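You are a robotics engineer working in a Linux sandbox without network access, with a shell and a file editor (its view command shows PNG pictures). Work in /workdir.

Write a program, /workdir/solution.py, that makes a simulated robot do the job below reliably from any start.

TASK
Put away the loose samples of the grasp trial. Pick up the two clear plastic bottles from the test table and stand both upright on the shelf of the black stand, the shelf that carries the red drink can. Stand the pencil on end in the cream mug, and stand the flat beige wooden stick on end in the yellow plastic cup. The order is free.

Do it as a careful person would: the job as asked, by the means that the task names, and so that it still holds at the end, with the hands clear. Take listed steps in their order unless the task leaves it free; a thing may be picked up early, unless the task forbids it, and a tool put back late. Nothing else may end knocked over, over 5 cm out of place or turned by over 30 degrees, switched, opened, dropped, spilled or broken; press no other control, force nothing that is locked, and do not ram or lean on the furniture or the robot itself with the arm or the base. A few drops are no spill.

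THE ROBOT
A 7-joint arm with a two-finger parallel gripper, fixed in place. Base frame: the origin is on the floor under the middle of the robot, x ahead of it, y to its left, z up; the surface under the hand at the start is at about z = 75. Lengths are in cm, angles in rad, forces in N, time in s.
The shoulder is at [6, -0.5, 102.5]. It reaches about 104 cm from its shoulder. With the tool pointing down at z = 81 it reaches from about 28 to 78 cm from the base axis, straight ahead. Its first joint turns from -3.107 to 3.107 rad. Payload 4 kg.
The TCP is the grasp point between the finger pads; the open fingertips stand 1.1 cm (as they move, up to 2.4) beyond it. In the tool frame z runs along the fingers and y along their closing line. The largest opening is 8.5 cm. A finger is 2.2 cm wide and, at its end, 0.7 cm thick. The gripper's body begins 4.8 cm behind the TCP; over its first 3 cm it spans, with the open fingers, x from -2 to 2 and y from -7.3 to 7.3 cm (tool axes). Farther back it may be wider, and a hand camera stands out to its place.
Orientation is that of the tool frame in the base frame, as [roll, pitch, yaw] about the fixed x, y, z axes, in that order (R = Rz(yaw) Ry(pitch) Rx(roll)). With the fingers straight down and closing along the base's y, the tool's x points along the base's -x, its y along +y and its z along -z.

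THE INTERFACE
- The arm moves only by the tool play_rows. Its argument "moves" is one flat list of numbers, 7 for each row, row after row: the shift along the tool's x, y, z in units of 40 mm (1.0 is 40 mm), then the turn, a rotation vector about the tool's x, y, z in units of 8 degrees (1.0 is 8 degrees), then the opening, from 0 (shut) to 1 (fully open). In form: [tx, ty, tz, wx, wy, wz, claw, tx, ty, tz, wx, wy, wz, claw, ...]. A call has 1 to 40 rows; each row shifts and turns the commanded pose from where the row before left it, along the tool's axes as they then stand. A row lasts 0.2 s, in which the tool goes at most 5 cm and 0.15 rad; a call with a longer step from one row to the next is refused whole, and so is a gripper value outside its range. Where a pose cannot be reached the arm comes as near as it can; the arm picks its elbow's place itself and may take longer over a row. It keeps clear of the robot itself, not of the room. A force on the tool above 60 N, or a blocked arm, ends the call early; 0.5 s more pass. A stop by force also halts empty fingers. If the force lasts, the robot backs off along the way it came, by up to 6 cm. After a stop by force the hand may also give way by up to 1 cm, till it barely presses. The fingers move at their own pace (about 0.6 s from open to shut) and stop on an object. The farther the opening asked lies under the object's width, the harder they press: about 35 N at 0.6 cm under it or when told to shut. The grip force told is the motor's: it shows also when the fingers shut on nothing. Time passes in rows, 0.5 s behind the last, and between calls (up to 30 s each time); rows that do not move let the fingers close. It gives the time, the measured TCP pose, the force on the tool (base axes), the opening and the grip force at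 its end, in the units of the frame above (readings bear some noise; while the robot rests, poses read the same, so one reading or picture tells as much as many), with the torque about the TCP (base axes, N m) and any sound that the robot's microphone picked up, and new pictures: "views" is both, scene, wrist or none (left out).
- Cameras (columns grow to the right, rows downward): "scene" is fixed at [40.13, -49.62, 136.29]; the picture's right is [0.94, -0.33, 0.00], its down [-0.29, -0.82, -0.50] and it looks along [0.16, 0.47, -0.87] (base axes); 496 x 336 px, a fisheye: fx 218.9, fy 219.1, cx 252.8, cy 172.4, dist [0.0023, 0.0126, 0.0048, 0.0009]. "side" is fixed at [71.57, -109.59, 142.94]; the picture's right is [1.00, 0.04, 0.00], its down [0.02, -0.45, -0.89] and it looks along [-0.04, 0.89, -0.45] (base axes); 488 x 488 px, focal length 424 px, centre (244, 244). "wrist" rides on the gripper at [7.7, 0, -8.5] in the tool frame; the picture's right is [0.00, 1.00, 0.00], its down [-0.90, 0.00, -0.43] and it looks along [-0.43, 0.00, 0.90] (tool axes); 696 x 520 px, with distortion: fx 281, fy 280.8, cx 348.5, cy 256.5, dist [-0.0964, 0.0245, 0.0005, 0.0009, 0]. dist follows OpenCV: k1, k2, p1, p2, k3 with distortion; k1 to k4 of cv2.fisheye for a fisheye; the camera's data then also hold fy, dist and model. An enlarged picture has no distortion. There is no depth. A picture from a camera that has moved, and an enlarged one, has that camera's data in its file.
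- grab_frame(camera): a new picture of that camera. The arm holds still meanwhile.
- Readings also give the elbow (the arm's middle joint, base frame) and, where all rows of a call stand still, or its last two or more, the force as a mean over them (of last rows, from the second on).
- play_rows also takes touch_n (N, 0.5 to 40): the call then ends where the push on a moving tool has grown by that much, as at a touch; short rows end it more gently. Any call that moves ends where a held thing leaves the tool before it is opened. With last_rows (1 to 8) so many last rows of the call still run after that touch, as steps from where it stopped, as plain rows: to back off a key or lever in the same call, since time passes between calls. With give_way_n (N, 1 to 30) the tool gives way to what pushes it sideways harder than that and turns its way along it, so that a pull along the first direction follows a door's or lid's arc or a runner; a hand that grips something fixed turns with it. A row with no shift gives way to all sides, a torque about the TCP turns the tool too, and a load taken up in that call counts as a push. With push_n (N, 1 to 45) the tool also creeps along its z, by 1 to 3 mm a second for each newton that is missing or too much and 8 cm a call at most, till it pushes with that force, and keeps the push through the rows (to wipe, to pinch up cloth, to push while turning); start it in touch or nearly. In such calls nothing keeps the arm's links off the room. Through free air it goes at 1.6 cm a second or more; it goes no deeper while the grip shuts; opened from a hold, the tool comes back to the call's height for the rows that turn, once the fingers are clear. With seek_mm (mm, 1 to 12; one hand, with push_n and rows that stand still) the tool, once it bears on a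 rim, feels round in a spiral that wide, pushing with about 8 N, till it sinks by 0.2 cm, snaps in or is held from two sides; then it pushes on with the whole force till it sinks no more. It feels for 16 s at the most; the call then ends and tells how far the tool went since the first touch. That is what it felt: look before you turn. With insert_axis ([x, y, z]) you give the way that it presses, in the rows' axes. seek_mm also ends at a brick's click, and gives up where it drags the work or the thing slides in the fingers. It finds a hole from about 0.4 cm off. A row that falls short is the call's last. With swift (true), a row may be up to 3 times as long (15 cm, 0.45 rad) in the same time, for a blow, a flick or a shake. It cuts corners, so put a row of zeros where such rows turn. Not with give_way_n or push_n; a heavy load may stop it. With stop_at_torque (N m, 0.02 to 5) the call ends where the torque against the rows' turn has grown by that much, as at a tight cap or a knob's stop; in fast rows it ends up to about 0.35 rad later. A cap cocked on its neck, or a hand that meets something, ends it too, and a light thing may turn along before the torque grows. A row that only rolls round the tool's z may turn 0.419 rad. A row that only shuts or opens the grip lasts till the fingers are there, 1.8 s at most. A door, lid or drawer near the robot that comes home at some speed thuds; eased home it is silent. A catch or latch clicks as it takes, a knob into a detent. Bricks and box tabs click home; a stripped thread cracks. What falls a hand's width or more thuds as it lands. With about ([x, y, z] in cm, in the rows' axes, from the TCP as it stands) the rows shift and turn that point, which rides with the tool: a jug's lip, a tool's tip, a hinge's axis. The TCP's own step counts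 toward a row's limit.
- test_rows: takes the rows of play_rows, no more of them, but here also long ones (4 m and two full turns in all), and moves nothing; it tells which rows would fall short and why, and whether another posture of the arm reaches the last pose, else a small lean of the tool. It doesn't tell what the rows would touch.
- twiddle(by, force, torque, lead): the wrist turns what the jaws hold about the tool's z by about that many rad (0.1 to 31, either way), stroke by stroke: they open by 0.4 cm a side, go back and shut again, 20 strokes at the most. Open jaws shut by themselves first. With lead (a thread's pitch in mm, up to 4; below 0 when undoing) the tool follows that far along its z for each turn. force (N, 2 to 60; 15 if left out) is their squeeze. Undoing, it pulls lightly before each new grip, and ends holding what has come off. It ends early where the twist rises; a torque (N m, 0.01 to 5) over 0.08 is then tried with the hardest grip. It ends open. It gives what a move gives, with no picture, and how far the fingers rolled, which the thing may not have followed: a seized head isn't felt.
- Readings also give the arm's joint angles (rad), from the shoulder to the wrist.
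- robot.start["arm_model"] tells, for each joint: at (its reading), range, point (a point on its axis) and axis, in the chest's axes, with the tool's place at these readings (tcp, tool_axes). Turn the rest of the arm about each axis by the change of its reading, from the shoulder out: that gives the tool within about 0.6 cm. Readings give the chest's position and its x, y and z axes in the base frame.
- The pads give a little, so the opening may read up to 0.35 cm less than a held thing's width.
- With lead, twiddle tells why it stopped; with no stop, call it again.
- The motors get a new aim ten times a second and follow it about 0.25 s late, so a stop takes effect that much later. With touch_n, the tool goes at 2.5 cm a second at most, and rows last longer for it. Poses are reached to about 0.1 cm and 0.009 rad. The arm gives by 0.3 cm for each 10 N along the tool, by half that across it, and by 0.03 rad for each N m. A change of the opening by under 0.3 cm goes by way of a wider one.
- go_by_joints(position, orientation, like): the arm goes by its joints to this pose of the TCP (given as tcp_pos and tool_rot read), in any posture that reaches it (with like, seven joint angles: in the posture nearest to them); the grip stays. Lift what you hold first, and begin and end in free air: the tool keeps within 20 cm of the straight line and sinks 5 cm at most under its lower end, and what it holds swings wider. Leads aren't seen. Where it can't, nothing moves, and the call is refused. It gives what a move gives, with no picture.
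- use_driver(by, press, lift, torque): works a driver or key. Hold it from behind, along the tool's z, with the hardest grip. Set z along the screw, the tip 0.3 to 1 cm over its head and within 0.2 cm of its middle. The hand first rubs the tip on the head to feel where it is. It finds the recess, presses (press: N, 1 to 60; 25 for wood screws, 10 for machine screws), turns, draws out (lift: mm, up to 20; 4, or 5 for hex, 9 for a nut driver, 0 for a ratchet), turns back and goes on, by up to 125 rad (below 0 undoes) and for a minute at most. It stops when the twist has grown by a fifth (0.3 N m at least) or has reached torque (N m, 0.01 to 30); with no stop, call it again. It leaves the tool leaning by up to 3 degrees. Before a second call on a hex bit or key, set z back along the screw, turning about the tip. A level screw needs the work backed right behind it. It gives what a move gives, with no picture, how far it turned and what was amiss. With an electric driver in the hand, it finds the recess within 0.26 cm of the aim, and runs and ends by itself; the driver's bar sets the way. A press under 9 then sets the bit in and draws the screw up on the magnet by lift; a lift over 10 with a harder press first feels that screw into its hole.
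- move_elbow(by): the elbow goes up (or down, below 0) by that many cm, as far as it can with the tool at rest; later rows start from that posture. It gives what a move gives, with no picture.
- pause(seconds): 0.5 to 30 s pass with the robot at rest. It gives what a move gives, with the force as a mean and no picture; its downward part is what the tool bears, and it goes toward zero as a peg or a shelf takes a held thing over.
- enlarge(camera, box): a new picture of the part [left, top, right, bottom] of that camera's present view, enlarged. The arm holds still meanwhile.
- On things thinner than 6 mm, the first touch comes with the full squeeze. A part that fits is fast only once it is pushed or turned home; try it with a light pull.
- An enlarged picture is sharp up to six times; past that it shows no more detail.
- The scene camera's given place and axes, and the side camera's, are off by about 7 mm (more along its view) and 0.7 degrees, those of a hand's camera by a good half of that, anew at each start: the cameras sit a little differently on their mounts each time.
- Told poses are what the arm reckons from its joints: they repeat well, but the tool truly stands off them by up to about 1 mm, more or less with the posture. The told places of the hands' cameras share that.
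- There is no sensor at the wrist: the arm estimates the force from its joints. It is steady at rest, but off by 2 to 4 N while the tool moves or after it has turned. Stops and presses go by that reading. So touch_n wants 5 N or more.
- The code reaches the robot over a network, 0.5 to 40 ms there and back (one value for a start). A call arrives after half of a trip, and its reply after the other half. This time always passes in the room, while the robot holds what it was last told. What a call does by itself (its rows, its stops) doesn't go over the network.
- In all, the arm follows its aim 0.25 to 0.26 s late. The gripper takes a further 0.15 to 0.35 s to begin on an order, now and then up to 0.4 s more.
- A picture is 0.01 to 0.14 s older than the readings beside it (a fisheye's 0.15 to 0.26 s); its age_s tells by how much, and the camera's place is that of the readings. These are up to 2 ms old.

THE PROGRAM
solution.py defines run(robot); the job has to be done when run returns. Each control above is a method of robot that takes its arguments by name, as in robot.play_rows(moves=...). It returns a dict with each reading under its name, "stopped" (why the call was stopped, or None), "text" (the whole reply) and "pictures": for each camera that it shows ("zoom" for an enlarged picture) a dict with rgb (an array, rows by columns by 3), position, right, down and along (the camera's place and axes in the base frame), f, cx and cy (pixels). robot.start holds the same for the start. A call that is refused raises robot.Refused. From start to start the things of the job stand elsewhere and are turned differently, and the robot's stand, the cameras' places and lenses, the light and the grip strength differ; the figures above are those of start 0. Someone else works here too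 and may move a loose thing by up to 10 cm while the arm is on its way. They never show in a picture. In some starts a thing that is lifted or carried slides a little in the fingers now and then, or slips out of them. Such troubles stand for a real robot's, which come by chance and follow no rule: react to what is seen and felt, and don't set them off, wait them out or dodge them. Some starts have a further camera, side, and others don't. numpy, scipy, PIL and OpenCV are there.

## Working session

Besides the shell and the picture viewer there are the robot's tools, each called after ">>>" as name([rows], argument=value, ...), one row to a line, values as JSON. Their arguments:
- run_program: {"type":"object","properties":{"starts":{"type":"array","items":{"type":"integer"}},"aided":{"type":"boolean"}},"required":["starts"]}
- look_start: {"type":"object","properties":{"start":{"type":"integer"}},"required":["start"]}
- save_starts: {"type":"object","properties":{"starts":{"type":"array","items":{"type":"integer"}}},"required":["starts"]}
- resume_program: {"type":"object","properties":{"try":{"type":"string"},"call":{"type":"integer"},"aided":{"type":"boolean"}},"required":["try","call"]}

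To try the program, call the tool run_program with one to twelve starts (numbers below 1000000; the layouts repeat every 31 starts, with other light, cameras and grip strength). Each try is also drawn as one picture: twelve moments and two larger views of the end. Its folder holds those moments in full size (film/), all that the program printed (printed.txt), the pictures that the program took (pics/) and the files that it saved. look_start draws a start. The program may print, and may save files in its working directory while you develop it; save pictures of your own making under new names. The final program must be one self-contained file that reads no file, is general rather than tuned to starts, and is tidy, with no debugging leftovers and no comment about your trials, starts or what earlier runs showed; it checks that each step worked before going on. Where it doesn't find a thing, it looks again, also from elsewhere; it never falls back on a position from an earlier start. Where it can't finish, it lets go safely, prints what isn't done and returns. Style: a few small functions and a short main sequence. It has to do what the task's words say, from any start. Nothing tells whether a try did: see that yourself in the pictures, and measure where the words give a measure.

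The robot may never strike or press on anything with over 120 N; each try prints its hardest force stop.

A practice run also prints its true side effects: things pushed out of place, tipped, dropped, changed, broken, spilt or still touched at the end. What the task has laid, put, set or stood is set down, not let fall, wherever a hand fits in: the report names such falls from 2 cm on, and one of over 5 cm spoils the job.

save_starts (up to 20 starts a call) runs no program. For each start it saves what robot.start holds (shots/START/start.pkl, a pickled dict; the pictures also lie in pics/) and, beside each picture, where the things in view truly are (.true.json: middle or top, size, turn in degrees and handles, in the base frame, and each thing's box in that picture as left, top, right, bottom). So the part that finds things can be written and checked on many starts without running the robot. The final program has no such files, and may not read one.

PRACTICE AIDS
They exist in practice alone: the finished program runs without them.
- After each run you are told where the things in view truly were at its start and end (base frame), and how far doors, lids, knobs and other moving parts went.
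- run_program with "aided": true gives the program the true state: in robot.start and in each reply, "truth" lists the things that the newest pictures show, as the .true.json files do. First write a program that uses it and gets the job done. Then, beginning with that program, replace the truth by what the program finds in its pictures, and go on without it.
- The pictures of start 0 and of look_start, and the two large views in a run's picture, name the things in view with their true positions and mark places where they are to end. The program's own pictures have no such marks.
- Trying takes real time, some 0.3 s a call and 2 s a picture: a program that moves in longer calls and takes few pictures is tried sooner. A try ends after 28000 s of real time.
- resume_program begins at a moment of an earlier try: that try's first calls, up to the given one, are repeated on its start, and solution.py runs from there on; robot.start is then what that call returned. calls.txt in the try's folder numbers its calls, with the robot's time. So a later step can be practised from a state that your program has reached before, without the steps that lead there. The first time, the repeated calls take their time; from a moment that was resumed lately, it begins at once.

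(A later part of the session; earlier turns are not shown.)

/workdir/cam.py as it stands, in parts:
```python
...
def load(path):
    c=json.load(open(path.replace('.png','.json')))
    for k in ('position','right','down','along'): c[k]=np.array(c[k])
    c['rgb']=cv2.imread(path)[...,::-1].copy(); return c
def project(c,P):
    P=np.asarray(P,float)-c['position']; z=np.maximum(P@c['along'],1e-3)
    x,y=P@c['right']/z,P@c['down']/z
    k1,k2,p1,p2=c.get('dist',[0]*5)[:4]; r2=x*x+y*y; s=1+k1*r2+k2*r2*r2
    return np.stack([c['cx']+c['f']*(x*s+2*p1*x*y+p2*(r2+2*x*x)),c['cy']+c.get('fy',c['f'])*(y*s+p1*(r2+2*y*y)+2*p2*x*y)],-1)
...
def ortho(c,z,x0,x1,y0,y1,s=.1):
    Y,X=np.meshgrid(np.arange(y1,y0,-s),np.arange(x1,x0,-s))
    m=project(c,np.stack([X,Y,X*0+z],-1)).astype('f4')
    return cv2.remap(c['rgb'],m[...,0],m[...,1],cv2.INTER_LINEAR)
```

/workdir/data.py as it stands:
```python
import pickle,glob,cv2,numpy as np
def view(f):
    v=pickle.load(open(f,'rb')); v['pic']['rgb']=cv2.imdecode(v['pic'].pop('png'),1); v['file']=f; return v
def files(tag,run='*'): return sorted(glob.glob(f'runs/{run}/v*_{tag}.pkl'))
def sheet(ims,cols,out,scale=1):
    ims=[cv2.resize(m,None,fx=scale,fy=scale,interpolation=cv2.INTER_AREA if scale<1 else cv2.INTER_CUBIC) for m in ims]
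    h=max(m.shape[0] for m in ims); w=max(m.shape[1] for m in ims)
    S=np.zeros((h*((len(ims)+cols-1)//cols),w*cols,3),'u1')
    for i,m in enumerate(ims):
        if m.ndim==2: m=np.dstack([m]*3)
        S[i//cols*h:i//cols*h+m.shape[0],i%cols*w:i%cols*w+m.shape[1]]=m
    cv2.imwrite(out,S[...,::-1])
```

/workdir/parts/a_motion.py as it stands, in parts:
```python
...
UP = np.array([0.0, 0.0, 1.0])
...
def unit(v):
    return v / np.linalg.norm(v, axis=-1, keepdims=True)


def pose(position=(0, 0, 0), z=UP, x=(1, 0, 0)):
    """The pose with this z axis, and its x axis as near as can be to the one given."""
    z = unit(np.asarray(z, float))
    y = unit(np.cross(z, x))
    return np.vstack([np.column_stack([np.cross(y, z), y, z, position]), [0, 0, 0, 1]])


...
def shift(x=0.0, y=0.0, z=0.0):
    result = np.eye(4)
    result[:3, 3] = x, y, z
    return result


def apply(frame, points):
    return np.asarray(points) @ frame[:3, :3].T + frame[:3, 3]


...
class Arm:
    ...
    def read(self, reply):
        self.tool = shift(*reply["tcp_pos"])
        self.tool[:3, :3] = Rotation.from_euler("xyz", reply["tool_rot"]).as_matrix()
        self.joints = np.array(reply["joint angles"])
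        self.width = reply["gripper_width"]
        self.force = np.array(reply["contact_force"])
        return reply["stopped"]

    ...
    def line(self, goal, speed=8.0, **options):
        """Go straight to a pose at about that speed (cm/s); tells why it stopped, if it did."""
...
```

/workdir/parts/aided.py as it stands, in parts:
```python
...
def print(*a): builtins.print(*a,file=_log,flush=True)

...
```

View /workdir/pics/s.png

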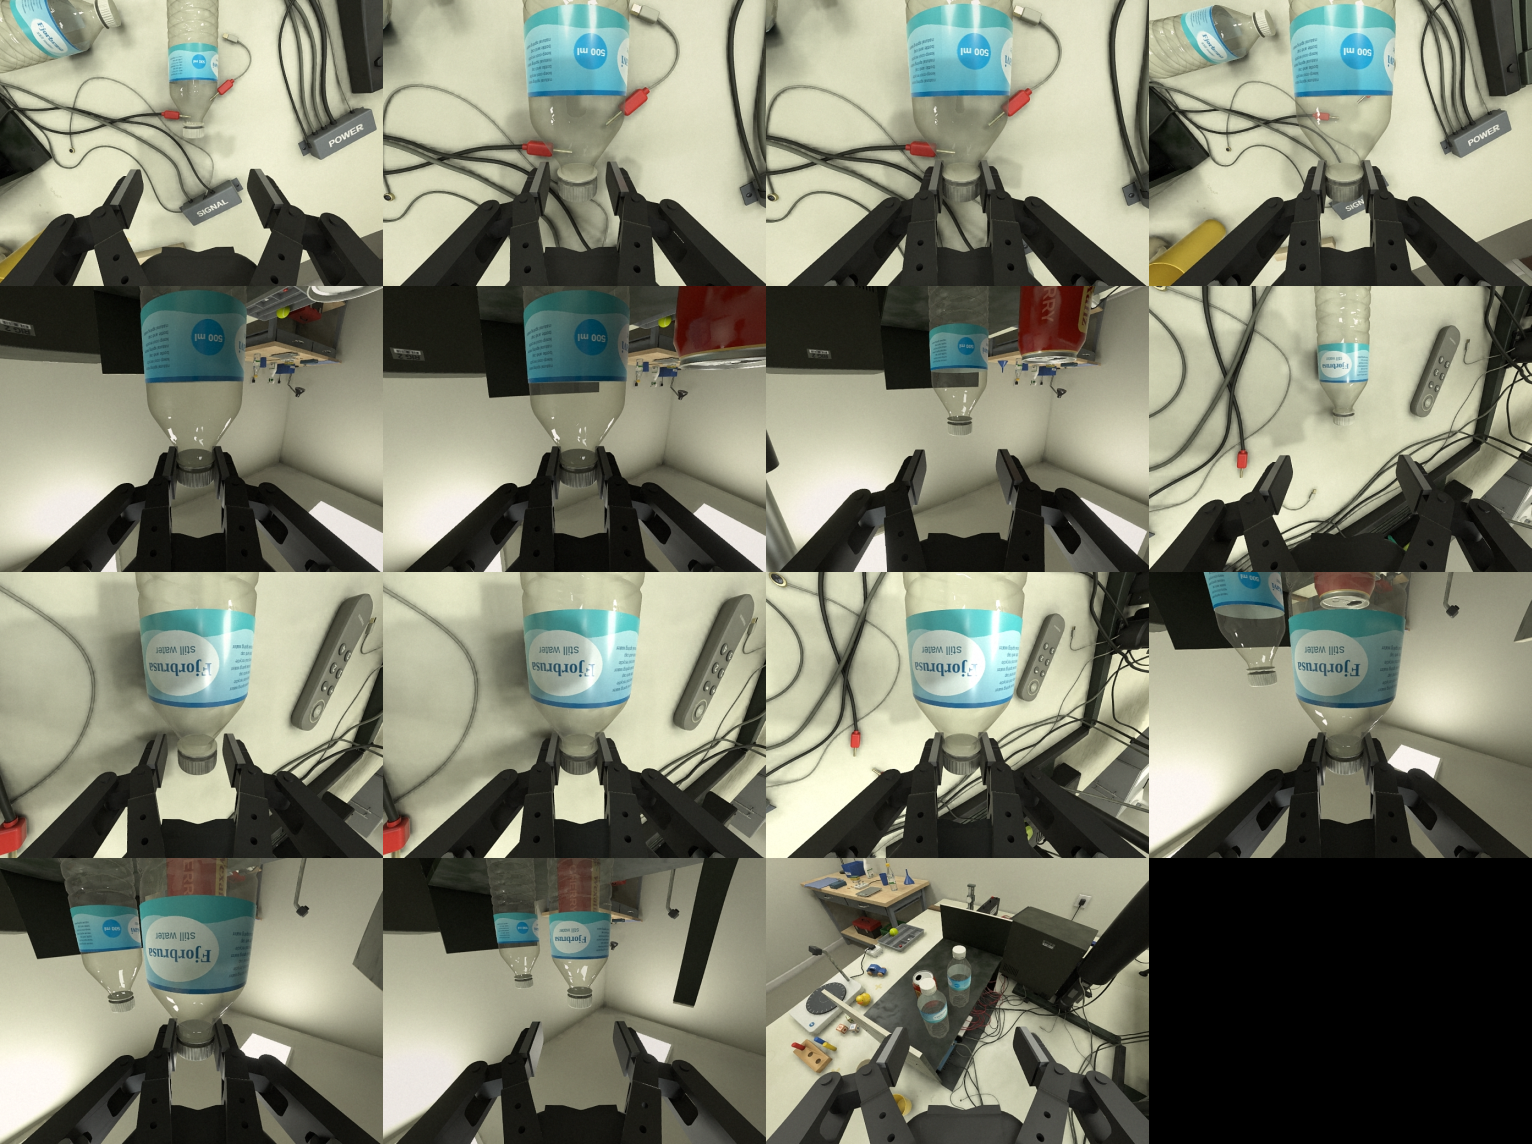

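```bash
cd /workdir && cat > t_cal.py <<'E'
exec(open('parts/a_motion.py').read())
from data import *
import time,itertools
np.set_printoptions(precision=2,suppress=True,linewidth=200)
def rays(p,uv):
    K=np.array([[p['f'],0,p['cx']],[0,p['fy'],p['cy']],[0,0,1]])
    xy=cv2.undistortPointsIter(np.array(uv,float)[:,None],K,np.array(p['dist']),None,None,(3,30,1e-6))[:,0]
    return unit(np.column_stack([xy,np.ones(len(xy))]))
def frame(p): return pose(p['position'],p['along'],p['right'])
def nudge(x):
    T=shift(*x[:3]); T[:3,:3]=Rotation.from_rotvec(x[3:],degrees=True).as_matrix(); return T
def calib(pics):
    sift=cv2.SIFT_create(contrastThreshold=.02); F=[]
    for p in pics:
        k,d=sift.detectAndCompute(p['rgb'][:300],None); F.append((frame(p),rays(p,[a.pt for a in k]),d))
    pairs=[]
    for (A,a,da),(B,b,db) in itertools.combinations(F,2):
        m=np.array([(m.queryIdx,m.trainIdx) for m,n in cv2.BFMatcher().knnMatch(da,db,k=2) if m.distance<.7*n.distance]).reshape(-1,2).astype(int)
        pairs.append((A,a[m[:,0]],B,b[m[:,1]]))
    def res(x):
        N=nudge(x); out=[]
        for A,a,B,b in pairs:
            A=A@N;B=B@N; a=a@A[:3,:3].T;b=b@B[:3,:3].T; t=unit(B[:3,3]-A[:3,3])
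            n1,n2=np.cross(t,a),np.cross(t,b)
            out.append((n1*b).sum(1)/np.sqrt((n1**2+n2**2).sum(1))*281/.4)
        return np.concatenate(out+[x/.3])
    r=optimize.least_squares(res,np.zeros(6),loss='cauchy',f_scale=4)
    r=optimize.least_squares(res,r.x,loss='cauchy')
    return r.x,(abs(r.fun)<2).sum(),len(r.fun),np.sqrt(np.diag(np.linalg.inv(r.jac.T@r.jac)))
if __name__=='__main__':
  for run in sorted(glob.glob('runs/00[89]*')):
    fs=sorted(glob.glob(run+'/v*.pkl')); V=[view(f) for f in fs]
    st=pickle.load(open('shots/%s/start.pkl'%run.split('start')[1],'rb'))['pictures']['wrist']
    t=time.time(); a=calib([st]+[v['pic'] for v in V[:4]]); t=time.time()-t
    b=calib([st]+[v['pic'] for v in V[:4]]+[v['pic'] for v in V[4:] if v['tag'].startswith(('hover','end'))])
    print(run[5:],*a,'%.1fs'%t,'\n         ',*b)
E
python3 t_cal.py; python3 -c "import cv2,scipy,numpy;print(cv2.__version__,scipy.__version__,numpy.__version__)"
```

```text
008_start1 [-0.33  0.41 -0.59  0.66 -0.19  0.02] 135 279 [0.1  0.12 0.08 0.1  0.07 0.05] 0.4s 
          [-0.19 -0.1  -0.49  0.29 -0.31 -0.21] 479 1291 [0.03 0.03 0.03 0.03 0.03 0.02]
008_start10 [-0.06 -0.39  0.03 -0.24 -0.54  0.39] 93 166 [0.11 0.04 0.06 0.04 0.09 0.06] 0.4s 
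          [-0.01 -0.26 -0.09 -0.1  -0.57  0.36] 332 980 [0.02 0.04 0.05 0.04 0.02 0.03]
008_start16 [ 0.61  0.08  0.69 -0.04  0.09  0.3 ] 119 280 [0.09 0.13 0.07 0.11 0.07 0.06] 0.4s 
          [ 0.46 -0.06  0.71 -0.14  0.19  0.3 ] 447 1291 [0.02 0.02 0.04 0.03 0.02 0.03]
008_start2 [ 0.17 -0.29  0.19 -0.6   0.31  0.19] 91 249 [0.09 0.07 0.07 0.07 0.07 0.07] 0.3s 
          [ 0.22 -0.25  0.19 -0.57  0.28  0.15] 341 696 [0.06 0.06 0.05 0.06 0.04 0.06]
008_start3 [ 0.53 -0.15 -0.93  0.08  0.17  0.01] 126 243 [0.09 0.14 0.06 0.12 0.07 0.06] 0.3s 
          [ 0.53 -0.2  -0.9   0.07  0.18  0.02] 557 1431 [0.04 0.03 0.03 0.03 0.03 0.03]
008_start4 [-0.01  0.07 -0.83  0.04  0.24 -0.03] 119 253 [0.11 0.11 0.07 0.09 0.07 0.06] 0.2s 
          [ 0.12 -0.16 -0.74 -0.12  0.16 -0.13] 377 1055 [0.04 0.04 0.04 0.04 0.03 0.03]
008_start5 [-0.34 -0.66  0.77 -0.71 -0.11 -0.02] 92 220 [0.12 0.11 0.08 0.1  0.09 0.06] 0.5s 
          [-0.44  0.2   0.6   0.02 -0.01  0.21] 471 1388 [0.03 0.03 0.04 0.03 0.03 0.03]
008_start6 [ 0.28  0.41  0.16  0.2  -0.16 -0.19] 169 285 [0.06 0.09 0.06 0.08 0.04 0.03] 0.4s 
          [ 0.17  0.43  0.12  0.24 -0.08 -0.22] 497 1097 [0.03 0.03 0.04 0.03 0.03 0.02]
009_start10 [-0.18 -0.48  0.1  -0.33 -0.49  0.37] 77 162 [0.14 0.06 0.1  0.05 0.12 0.07] 0.3s 
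          [-0.31 -0.16 -0.19 -0.02 -0.32  0.44] 113 403 [0.06 0.09 0.09 0.07 0.05 0.06]
009_start2 [ 0.25 -0.06  0.15 -0.34  0.28  0.06] 113 219 [0.07 0.08 0.06 0.09 0.05 0.06] 0.4s 
          [ 0.12 -0.13  0.08 -0.37  0.38  0.06] 188 588 [0.07 0.08 0.06 0.07 0.06 0.04]
009_start3 [ 0.61 -0.83 -0.72 -0.5   0.15 -0.14] 131 222 [0.1  0.04 0.05 0.04 0.08 0.05] 0.3s 
          [ 0.69 -0.29 -0.84 -0.03  0.09 -0.04] 194 447 [0.05 0.06 0.05 0.05 0.04 0.04]
009_start7 [ 0.05 -0.19 -0.48  0.18 -0.15  0.17] 166 272 [0.07 0.16 0.06 0.13 0.05 0.05] 0.3s 
          [-0.03 -0.17 -0.55  0.23 -0.1   0.16] 271 627 [0.04 0.05 0.05 0.04 0.03 0.03]
4.12.0 1.16.1 2.3.5
```

```bash
cd /workdir && python3 -c "
from data import *
fs=sorted(glob.glob('runs/008_start5/v*.pkl'))
sheet([view(f)['pic']['rgb'][:400,70:626] for f in fs[18:24]+fs[25:31]],4,'pics/s.png',.68)
"
```

```text
(no output)
```

View /workdir/pics/s.png

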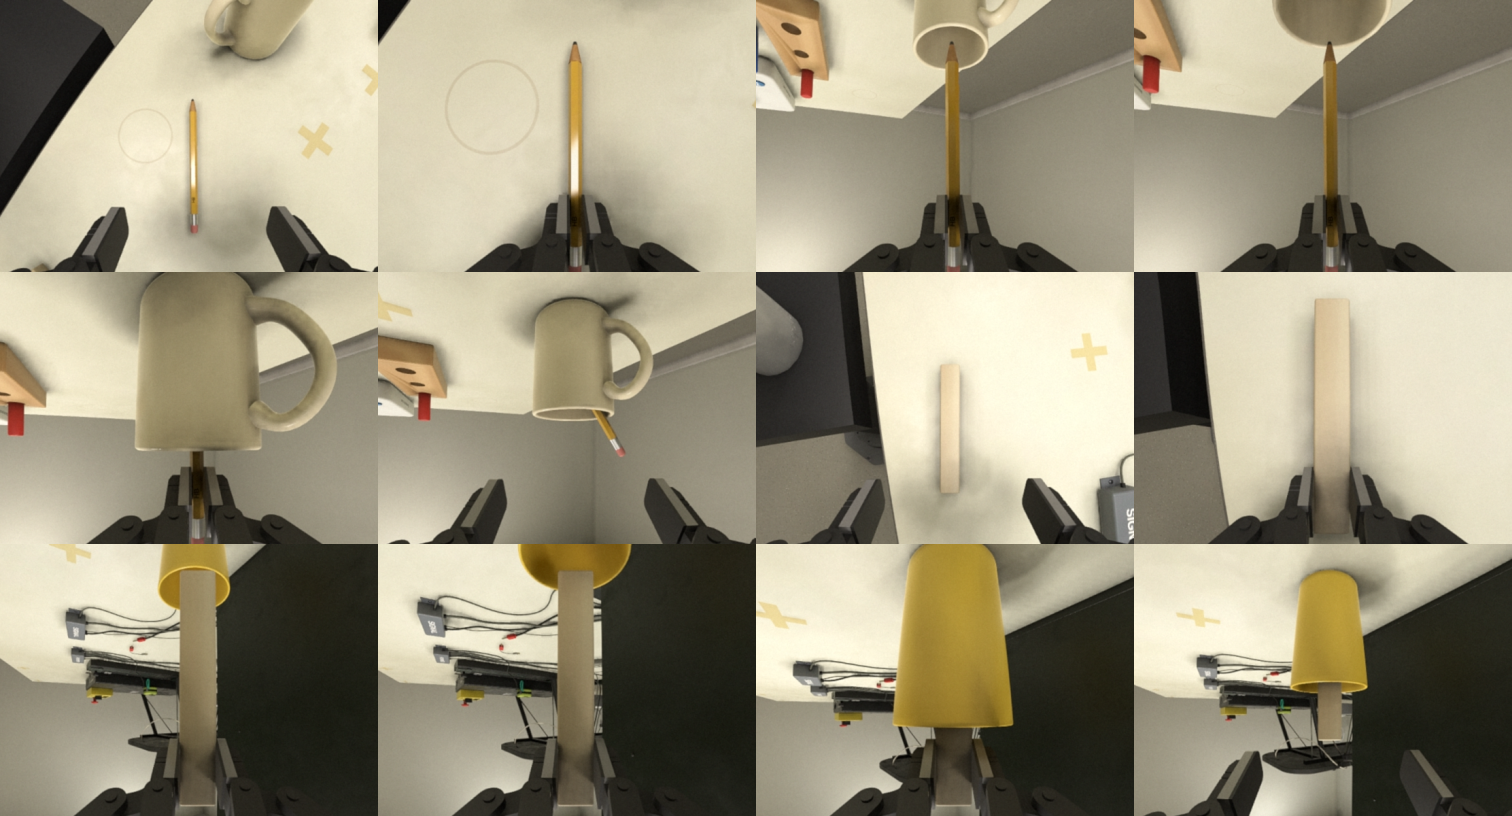

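```bash
cd /workdir && python3 -c "
from data import *
ims=[]
for r in ('1','3','4','6','16'):
    v=view(files('table','008_start'+r)[1]); im=v['pic']['rgb'][:330]
    L=np.log(cv2.GaussianBlur(im.astype('f4'),(0,0),1)+8)
    g=L.mean(2); tab=np.median(L[g>np.percentile(g,70)],0); L-=tab; print(np.exp(tab)-8)
    ims+=[im,((L[...,0]-L[...,2])*500+100).clip(0,255).astype('u1'),((L[...,0]-L[...,1])*1200+100).clip(0,255).astype('u1')]
sheet(ims,3,'pics/s.png',.75)
"
```

```text
[199.12164 200.88792 184.26671]
[204.39738 217.50784 199.96503]
[163.28563 168.93765 151.88715]
[241.8283  245.01704 219.78125]
[195.13976 196.31638 182.17792]
```

View /workdir/pics/s.png

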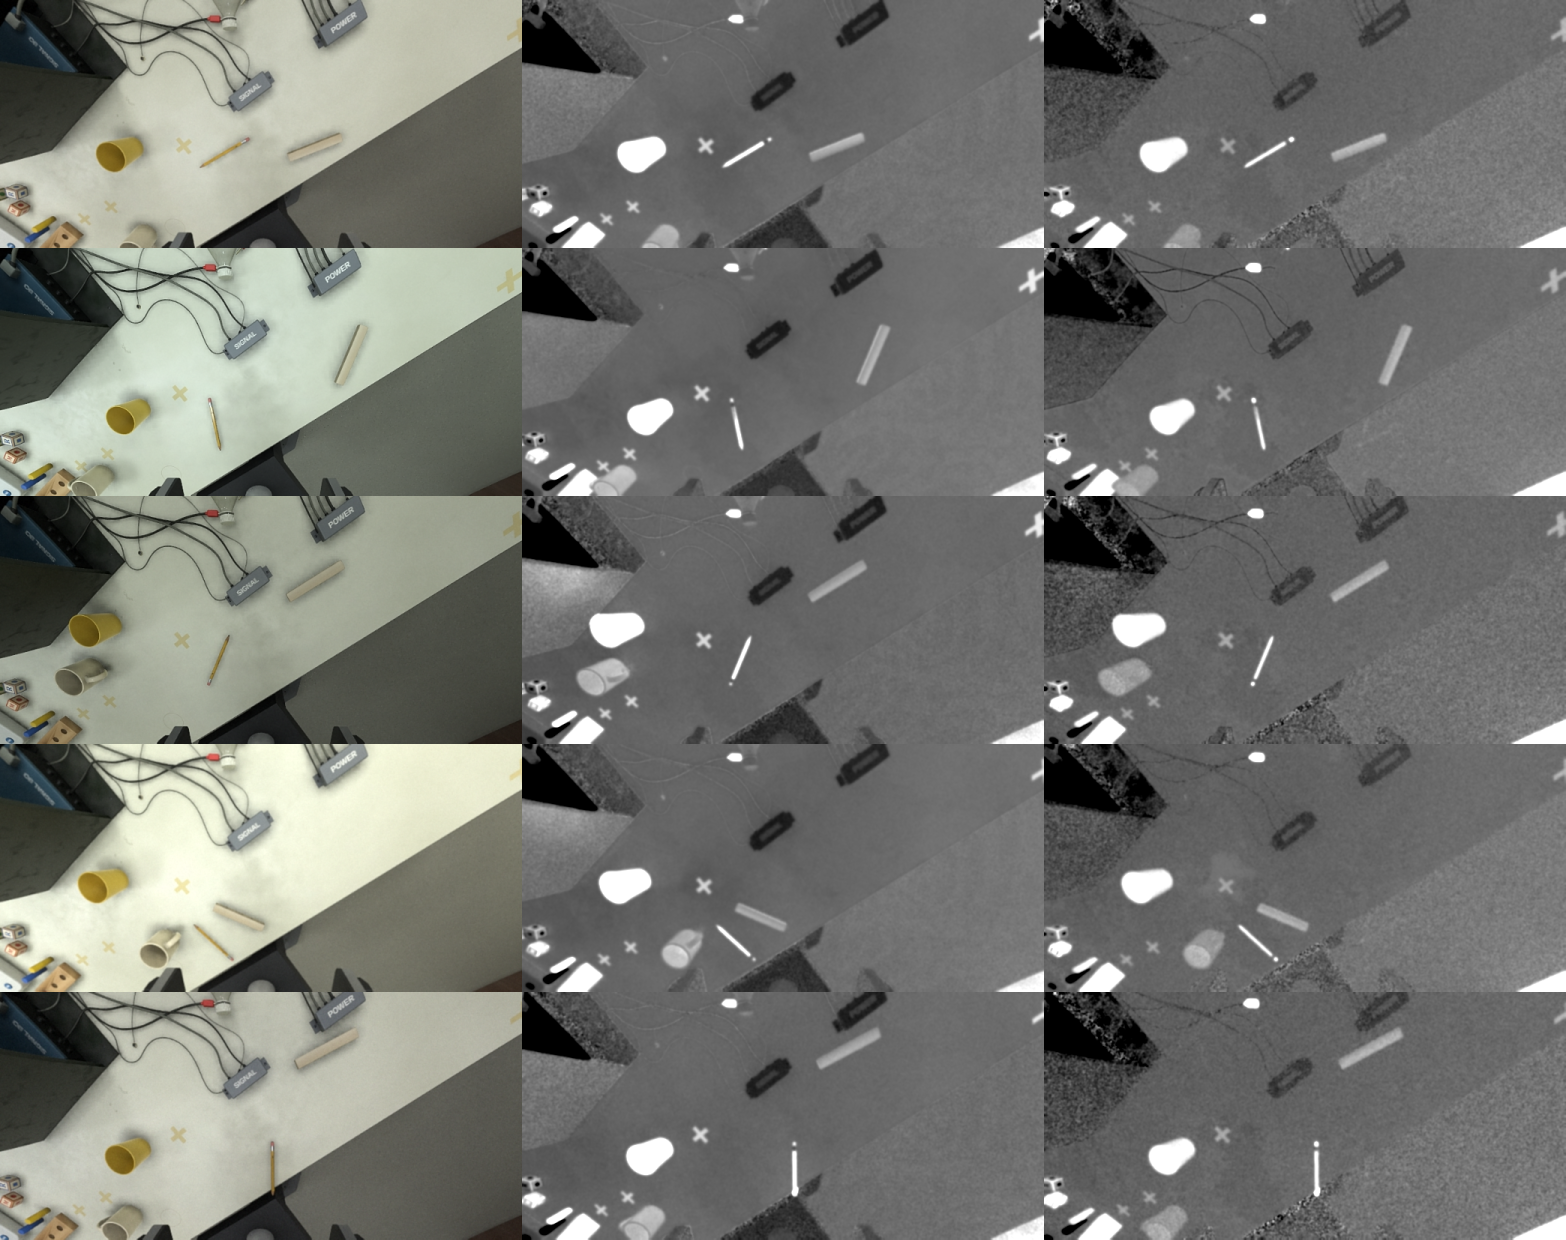

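```bash
cd /workdir && cat > t_map.py <<'E'
from data import *
import cam
ims=[]
for f in ['runs/008_start3/v003_stand.pkl','runs/008_start3/v004_bottles.pkl','runs/008_start3/v001_table.pkl']:
    p=view(f)['pic']
    x0,x1=(10,135) if 'table' not in f else (10,80)
    if 'bottles' in f: x0=40
    o=cam.ortho(p,75,x0,x1,-90,90,.2).copy()
    for x in range(20,135,20):
        if x0<x<x1: cv2.line(o,(0,int((x1-x)*5)),(900,int((x1-x)*5)),(255,0,255),1); cv2.putText(o,str(x),(0,int((x1-x)*5)),0,.5,(0,255,0),1)
    for y in range(-80,90,20): cv2.line(o,(int((90-y)*5),0),(int((90-y)*5),900),(255,0,255),1); cv2.putText(o,str(y),(int((90-y)*5),14),0,.5,(0,255,0),1)
    ims.append(o)
cv2.imwrite('pics/s.png',np.vstack(ims)[...,::-1])
seen={}
for f in glob.glob('runs/008_start3/v*.pkl'):
    for t in pickle.load(open(f,'rb'))['truth']: seen.setdefault(t['name'],t)
for t in seen.values(): print(t['name'],t.get('centre'),t.get('size'),t.get('yaw'))
E
python3 t_map.py
```

```text
water bottle [97.4, 4.4, 110.7] [6.4, 6.4, 20.3] 145.0
black stand shelf None [27.0, 48.0] -90.0
pencil [43.9, 38.9, 82.2] [15.7, 0.9, 0.9] -126.0
mug [44.5, 39.0, 79.7] [11.6, 7.8, 9.5] 52.0
black stand [96.7, 12.5, 95.7] [35.0, 53.5, 41.3] -90.0
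wooden spacer [30.0, -45.2, 75.9] [14.6, 2.2, 1.8] -50.0
plastic cup [51.0, 9.2, 80.0] [7.4, 7.2, 10.0] 119.0
test plug [63.7, -36.3, 75.5] [4.1, 1.2, 1.0] 100.0
rail carriage [54.5, -61.3, 78.0] None None
jumper lead [65.7, -41.4, 75.2] None None
earth lead [66.0, -22.6, 75.3] None None
jumper lead connector [69.4, -41.2, 75.3] [2.2, 0.8, 0.6] 40.0
power unit cable [66.4, -54.0, 77.5] None None
gripper cable [68.8, -16.5, 75.8] None None
bottle cap [83.2, 5.2, 125.6] [3.1, 3.1, 1.3] 95.0
drink can [88.0, 13.1, 106.7] [6.6, 6.6, 12.2] -162.0
hook-up wire [105.4, -2.4, 78.9] None None
serial cable [72.3, -13.6, 76.7] None None
switch lead [69.0, -10.4, 75.4] None None
long test lead [95.4, -15.9, 75.9] None None
peg board [49.5, 57.0, 76.4] [18.0, 7.0, 2.8] -88.0
wooden peg [56.7, 51.2, 78.5] [2.0, 2.0, 7.0] -90.0
letter block [65.5, 55.5, 76.7] [3.4, 3.4, 3.4] -78.0
turntable run button [58.8, 69.5, 79.0] None None
remote dimmer button [99.3, -32.6, 76.9] None None
```

View /workdir/pics/s.png

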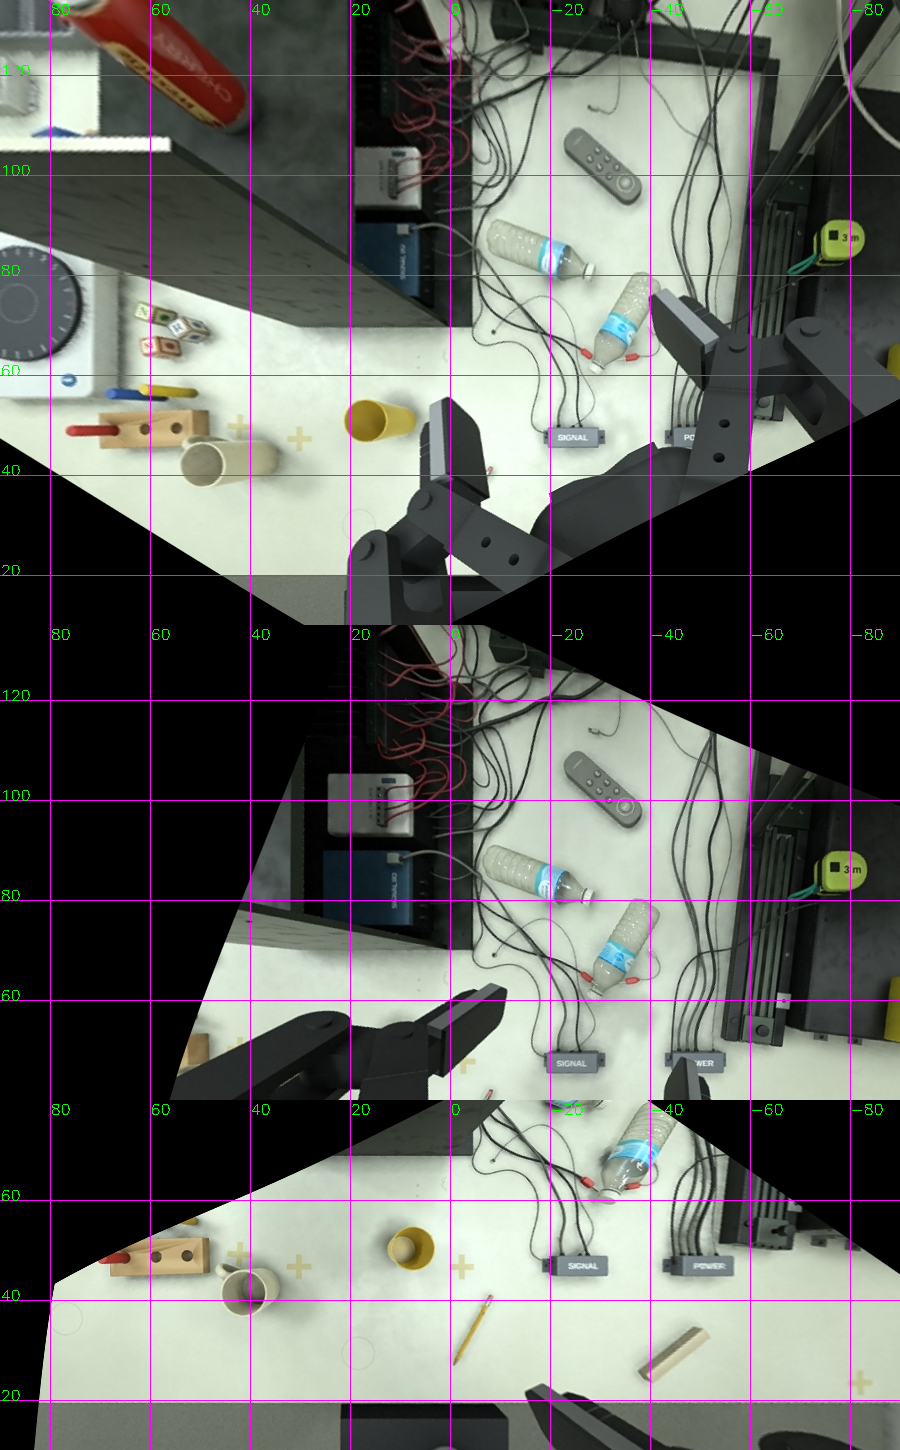

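```bash
cd /workdir && cat > truthlib.py <<'E'
import numpy as np
NAMES={'water bottle':'bottle','pencil':'pencil','wooden spacer':'stick','mug':'mug','plastic cup':'cup','drink can':'can','black stand':'wall'}
def _pose(p,z,x):
    z=np.array(z,float); z/=np.linalg.norm(z); y=np.cross(z,x); y/=np.linalg.norm(y)
    return np.vstack([np.column_stack([np.cross(y,z),y,z,p]),[0,0,0,1]])
def true_frames(truth):
    out=[]
    for t in truth:
        n=NAMES.get(t['name'])
        if not n: continue
        c=np.array(t['centre']); y,ti=np.radians(t['yaw']),np.radians(t['tilt'] or 0); h=np.array([np.cos(y),np.sin(y),0]); U=np.array([0,0,1.])
        if n=='bottle': F=_pose(c,[np.sin(y)*np.sin(ti),-np.cos(y)*np.sin(ti),np.cos(ti)],-U if ti>.5 else h)
        elif n in('pencil','stick'):
            if c[2]>77: F=_pose(c,h*np.cos(ti)+U*np.sin(ti),[.3,.7,.1])
            else: F=_pose(c,h,-U)
        elif n=='wall': F=_pose(c-(96.7,12.5,95.7)+(70.65,15,116.3),(0,1,0),-U)
        else: F=_pose(c-1.9*h*(n=='mug'),U,h)
        out.append((n,F))
    return out
E
cat > t_col.py <<'E'
from t_cal import *
from truthlib import *
import cam,collections
S=collections.defaultdict(list)
for run in sorted(glob.glob('runs/00[89]*')):
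    V=[view(f) for f in sorted(glob.glob(run+'/v*.pkl'))]
    st=pickle.load(open('shots/%s/start.pkl'%run.split('start')[1],'rb'))['pictures']['wrist']
    x=calib([st]+[v['pic'] for v in V[:4]]+[v['pic'] for v in V[4:] if v['tag'].startswith(('hover','end'))])[0]
    np.save(run+'/cal.npy',x)
    im=V[1]['pic']['rgb'][:330].astype('f4'); g=im.mean(2); W=np.median(im[g>np.percentile(g,70)],0)
    for v in V:
        p=v['pic']; C=frame(p)@nudge(x); p['right'],p['down'],p['along'],p['position']=C[:3].T
        L=np.log(cv2.GaussianBlur(p['rgb'].astype('f4'),(0,0),.8)/W+.06)
        for n,F in true_frames(v['truth']):
            if n in('pencil','stick') and F[2,3]>77 and not v['tag'].startswith(('held','placed_stick')): continue
            zs={'bottle':(1.2,3.8),'pencil':(-4,3),'stick':(-4,3),'wall':(-12,12)}.get(n,(-3,3))
            if v['tag']=='placed_stick' and n=='stick': zs=(4,6.5)
            P=apply(F,np.outer(np.linspace(*zs,15),UP))
            if n=='bottle':
                e=C[:3,3]-F[:3,3]; e=unit(e-F[:3,2]*(e@F[:3,2])); s=np.cross(e,F[:3,2]); P=np.vstack([P+3.2*(e*np.cos(a)+s*np.sin(a)) for a in np.linspace(-1,1,9)])
            uv=cam.project(p,P).round().astype(int)
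            if (uv<5).any() or (uv[:,0]>690).any() or (uv[:,1]>290).any(): continue
            l=L[uv[:,1],uv[:,0]]
            S[n,v['tag'].split('_')[0] if v['tag'].startswith(('held','placed','in')) else 'top'].append(np.median(np.c_[l[:,0]-l[:,2],l[:,0]-l[:,1],l.mean(1)],0))
for k in sorted(S):
    a=np.percentile(S[k],[0,10,50,90,100],axis=0).T
    print(k,len(S[k]),'warm',a[0],'red',a[1],'L',a[2])
E
python3 t_col.py
```

```text
('bottle', 'held') 10 warm [-0.67 -0.65 -0.44 -0.08  0.08] red [-0.49 -0.47 -0.33 -0.06 -0.04] L [-1.65 -0.89 -0.53 -0.42 -0.32]
('bottle', 'in') 11 warm [-0.68 -0.65 -0.55 -0.09  0.22] red [-0.49 -0.48 -0.42 -0.06  0.04] L [-0.94 -0.76 -0.59 -0.47 -0.42]
('bottle', 'placed') 30 warm [-0.71 -0.68 -0.63 -0.34  0.08] red [-0.52 -0.5  -0.46 -0.23 -0.04] L [-1.64 -0.61 -0.49 -0.34 -0.26]
('bottle', 'top') 155 warm [-0.71 -0.65 -0.34 -0.25  0.07] red [-0.52 -0.46 -0.21 -0.15 -0.  ] L [-1.56 -0.42 -0.18 -0.02  0.07]
('can', 'in') 2 warm [-0.11 -0.07  0.07  0.21  0.25] red [-0.06 -0.04  0.08  0.19  0.22] L [-0.78 -0.77 -0.75 -0.72 -0.71]
('can', 'placed') 10 warm [-0.35 -0.21 -0.14  0.3   0.35] red [-0.24 -0.13 -0.08  0.27  0.29] L [-1.07 -0.73 -0.61 -0.31 -0.29]
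('can', 'top') 11 warm [-0.45 -0.44 -0.41 -0.01  1.01] red [-0.3  -0.3  -0.28 -0.    0.87] L [-1.08 -0.6  -0.41 -0.11 -0.09]
('cup', 'held') 4 warm [0.89 0.89 0.9  0.92 0.92] red [0.14 0.14 0.15 0.16 0.16] L [-0.65 -0.64 -0.62 -0.59 -0.59]
('cup', 'in') 12 warm [0.17 0.82 0.86 0.92 0.94] red [0.05 0.13 0.15 0.15 0.15] L [-0.72 -0.69 -0.63 -0.55 -0.47]
('cup', 'placed') 12 warm [0.37 0.83 0.87 0.91 0.91] red [0.08 0.13 0.15 0.16 0.16] L [-0.65 -0.65 -0.6  -0.51 -0.44]
('cup', 'top') 92 warm [0.14 0.5  0.91 1.02 1.27] red [0.07 0.13 0.17 0.18 0.22] L [-1.56 -0.85 -0.65 -0.46 -0.13]
('mug', 'held') 5 warm [0.16 0.17 0.18 0.2  0.21] red [0.04 0.04 0.05 0.05 0.05] L [-0.76 -0.6  -0.32 -0.18 -0.18]
('mug', 'in') 11 warm [0.16 0.17 0.19 0.21 0.86] red [0.04 0.04 0.05 0.05 0.15] L [-0.76 -0.61 -0.44 -0.2  -0.18]
('mug', 'placed') 11 warm [0.15 0.17 0.19 0.21 0.76] red [0.04 0.04 0.05 0.05 0.13] L [-0.62 -0.5  -0.38 -0.23 -0.19]
('mug', 'top') 62 warm [0.02 0.12 0.14 0.2  0.8 ] red [0.02 0.04 0.05 0.06 0.19] L [-1.11 -0.86 -0.63 -0.27 -0.14]
('pencil', 'held') 5 warm [0.15 0.16 0.19 0.37 0.37] red [0.05 0.05 0.05 0.1  0.1 ] L [-0.86 -0.81 -0.33 -0.17 -0.17]
('pencil', 'placed') 5 warm [0.15 0.16 0.17 0.58 0.85] red [0.04 0.05 0.05 0.1  0.14] L [-0.67 -0.55 -0.25 -0.21 -0.19]
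('pencil', 'top') 49 warm [0.15 0.41 0.58 0.72 0.99] red [0.07 0.11 0.16 0.18 0.21] L [-0.63 -0.55 -0.38 -0.2   0.07]
('stick', 'held') 9 warm [0.19 0.21 0.23 0.25 0.27] red [0.06 0.06 0.08 0.08 0.08] L [-0.74 -0.66 -0.57 -0.42 -0.22]
('stick', 'in') 1 warm [0.23 0.23 0.23 0.23 0.23] red [0.08 0.08 0.08 0.08 0.08] L [-0.56 -0.56 -0.56 -0.56 -0.56]
('stick', 'placed') 9 warm [0.22 0.23 0.24 0.25 0.26] red [0.07 0.07 0.09 0.09 0.1 ] L [-0.6  -0.59 -0.52 -0.43 -0.34]
('stick', 'top') 63 warm [0.1  0.12 0.13 0.14 0.17] red [0.05 0.05 0.06 0.07 0.07] L [-0.29 -0.22 -0.09  0.    0.06]
('wall', 'placed') 9 warm [-0.02 -0.    0.04  0.06  0.07] red [-0.06 -0.03  0.01  0.02  0.02] L [-1.81 -1.25 -0.43 -0.21 -0.06]
('wall', 'top') 19 warm [-0.    0.02  0.02  0.03  0.03] red [-0.01  0.01  0.02  0.02  0.03] L [-0.02 -0.    0.12  0.18  0.21]/workdir/t_col.py:21: RuntimeWarning: invalid value encountered in cast
  uv=cam.project(p,P).round().astype(int)
```

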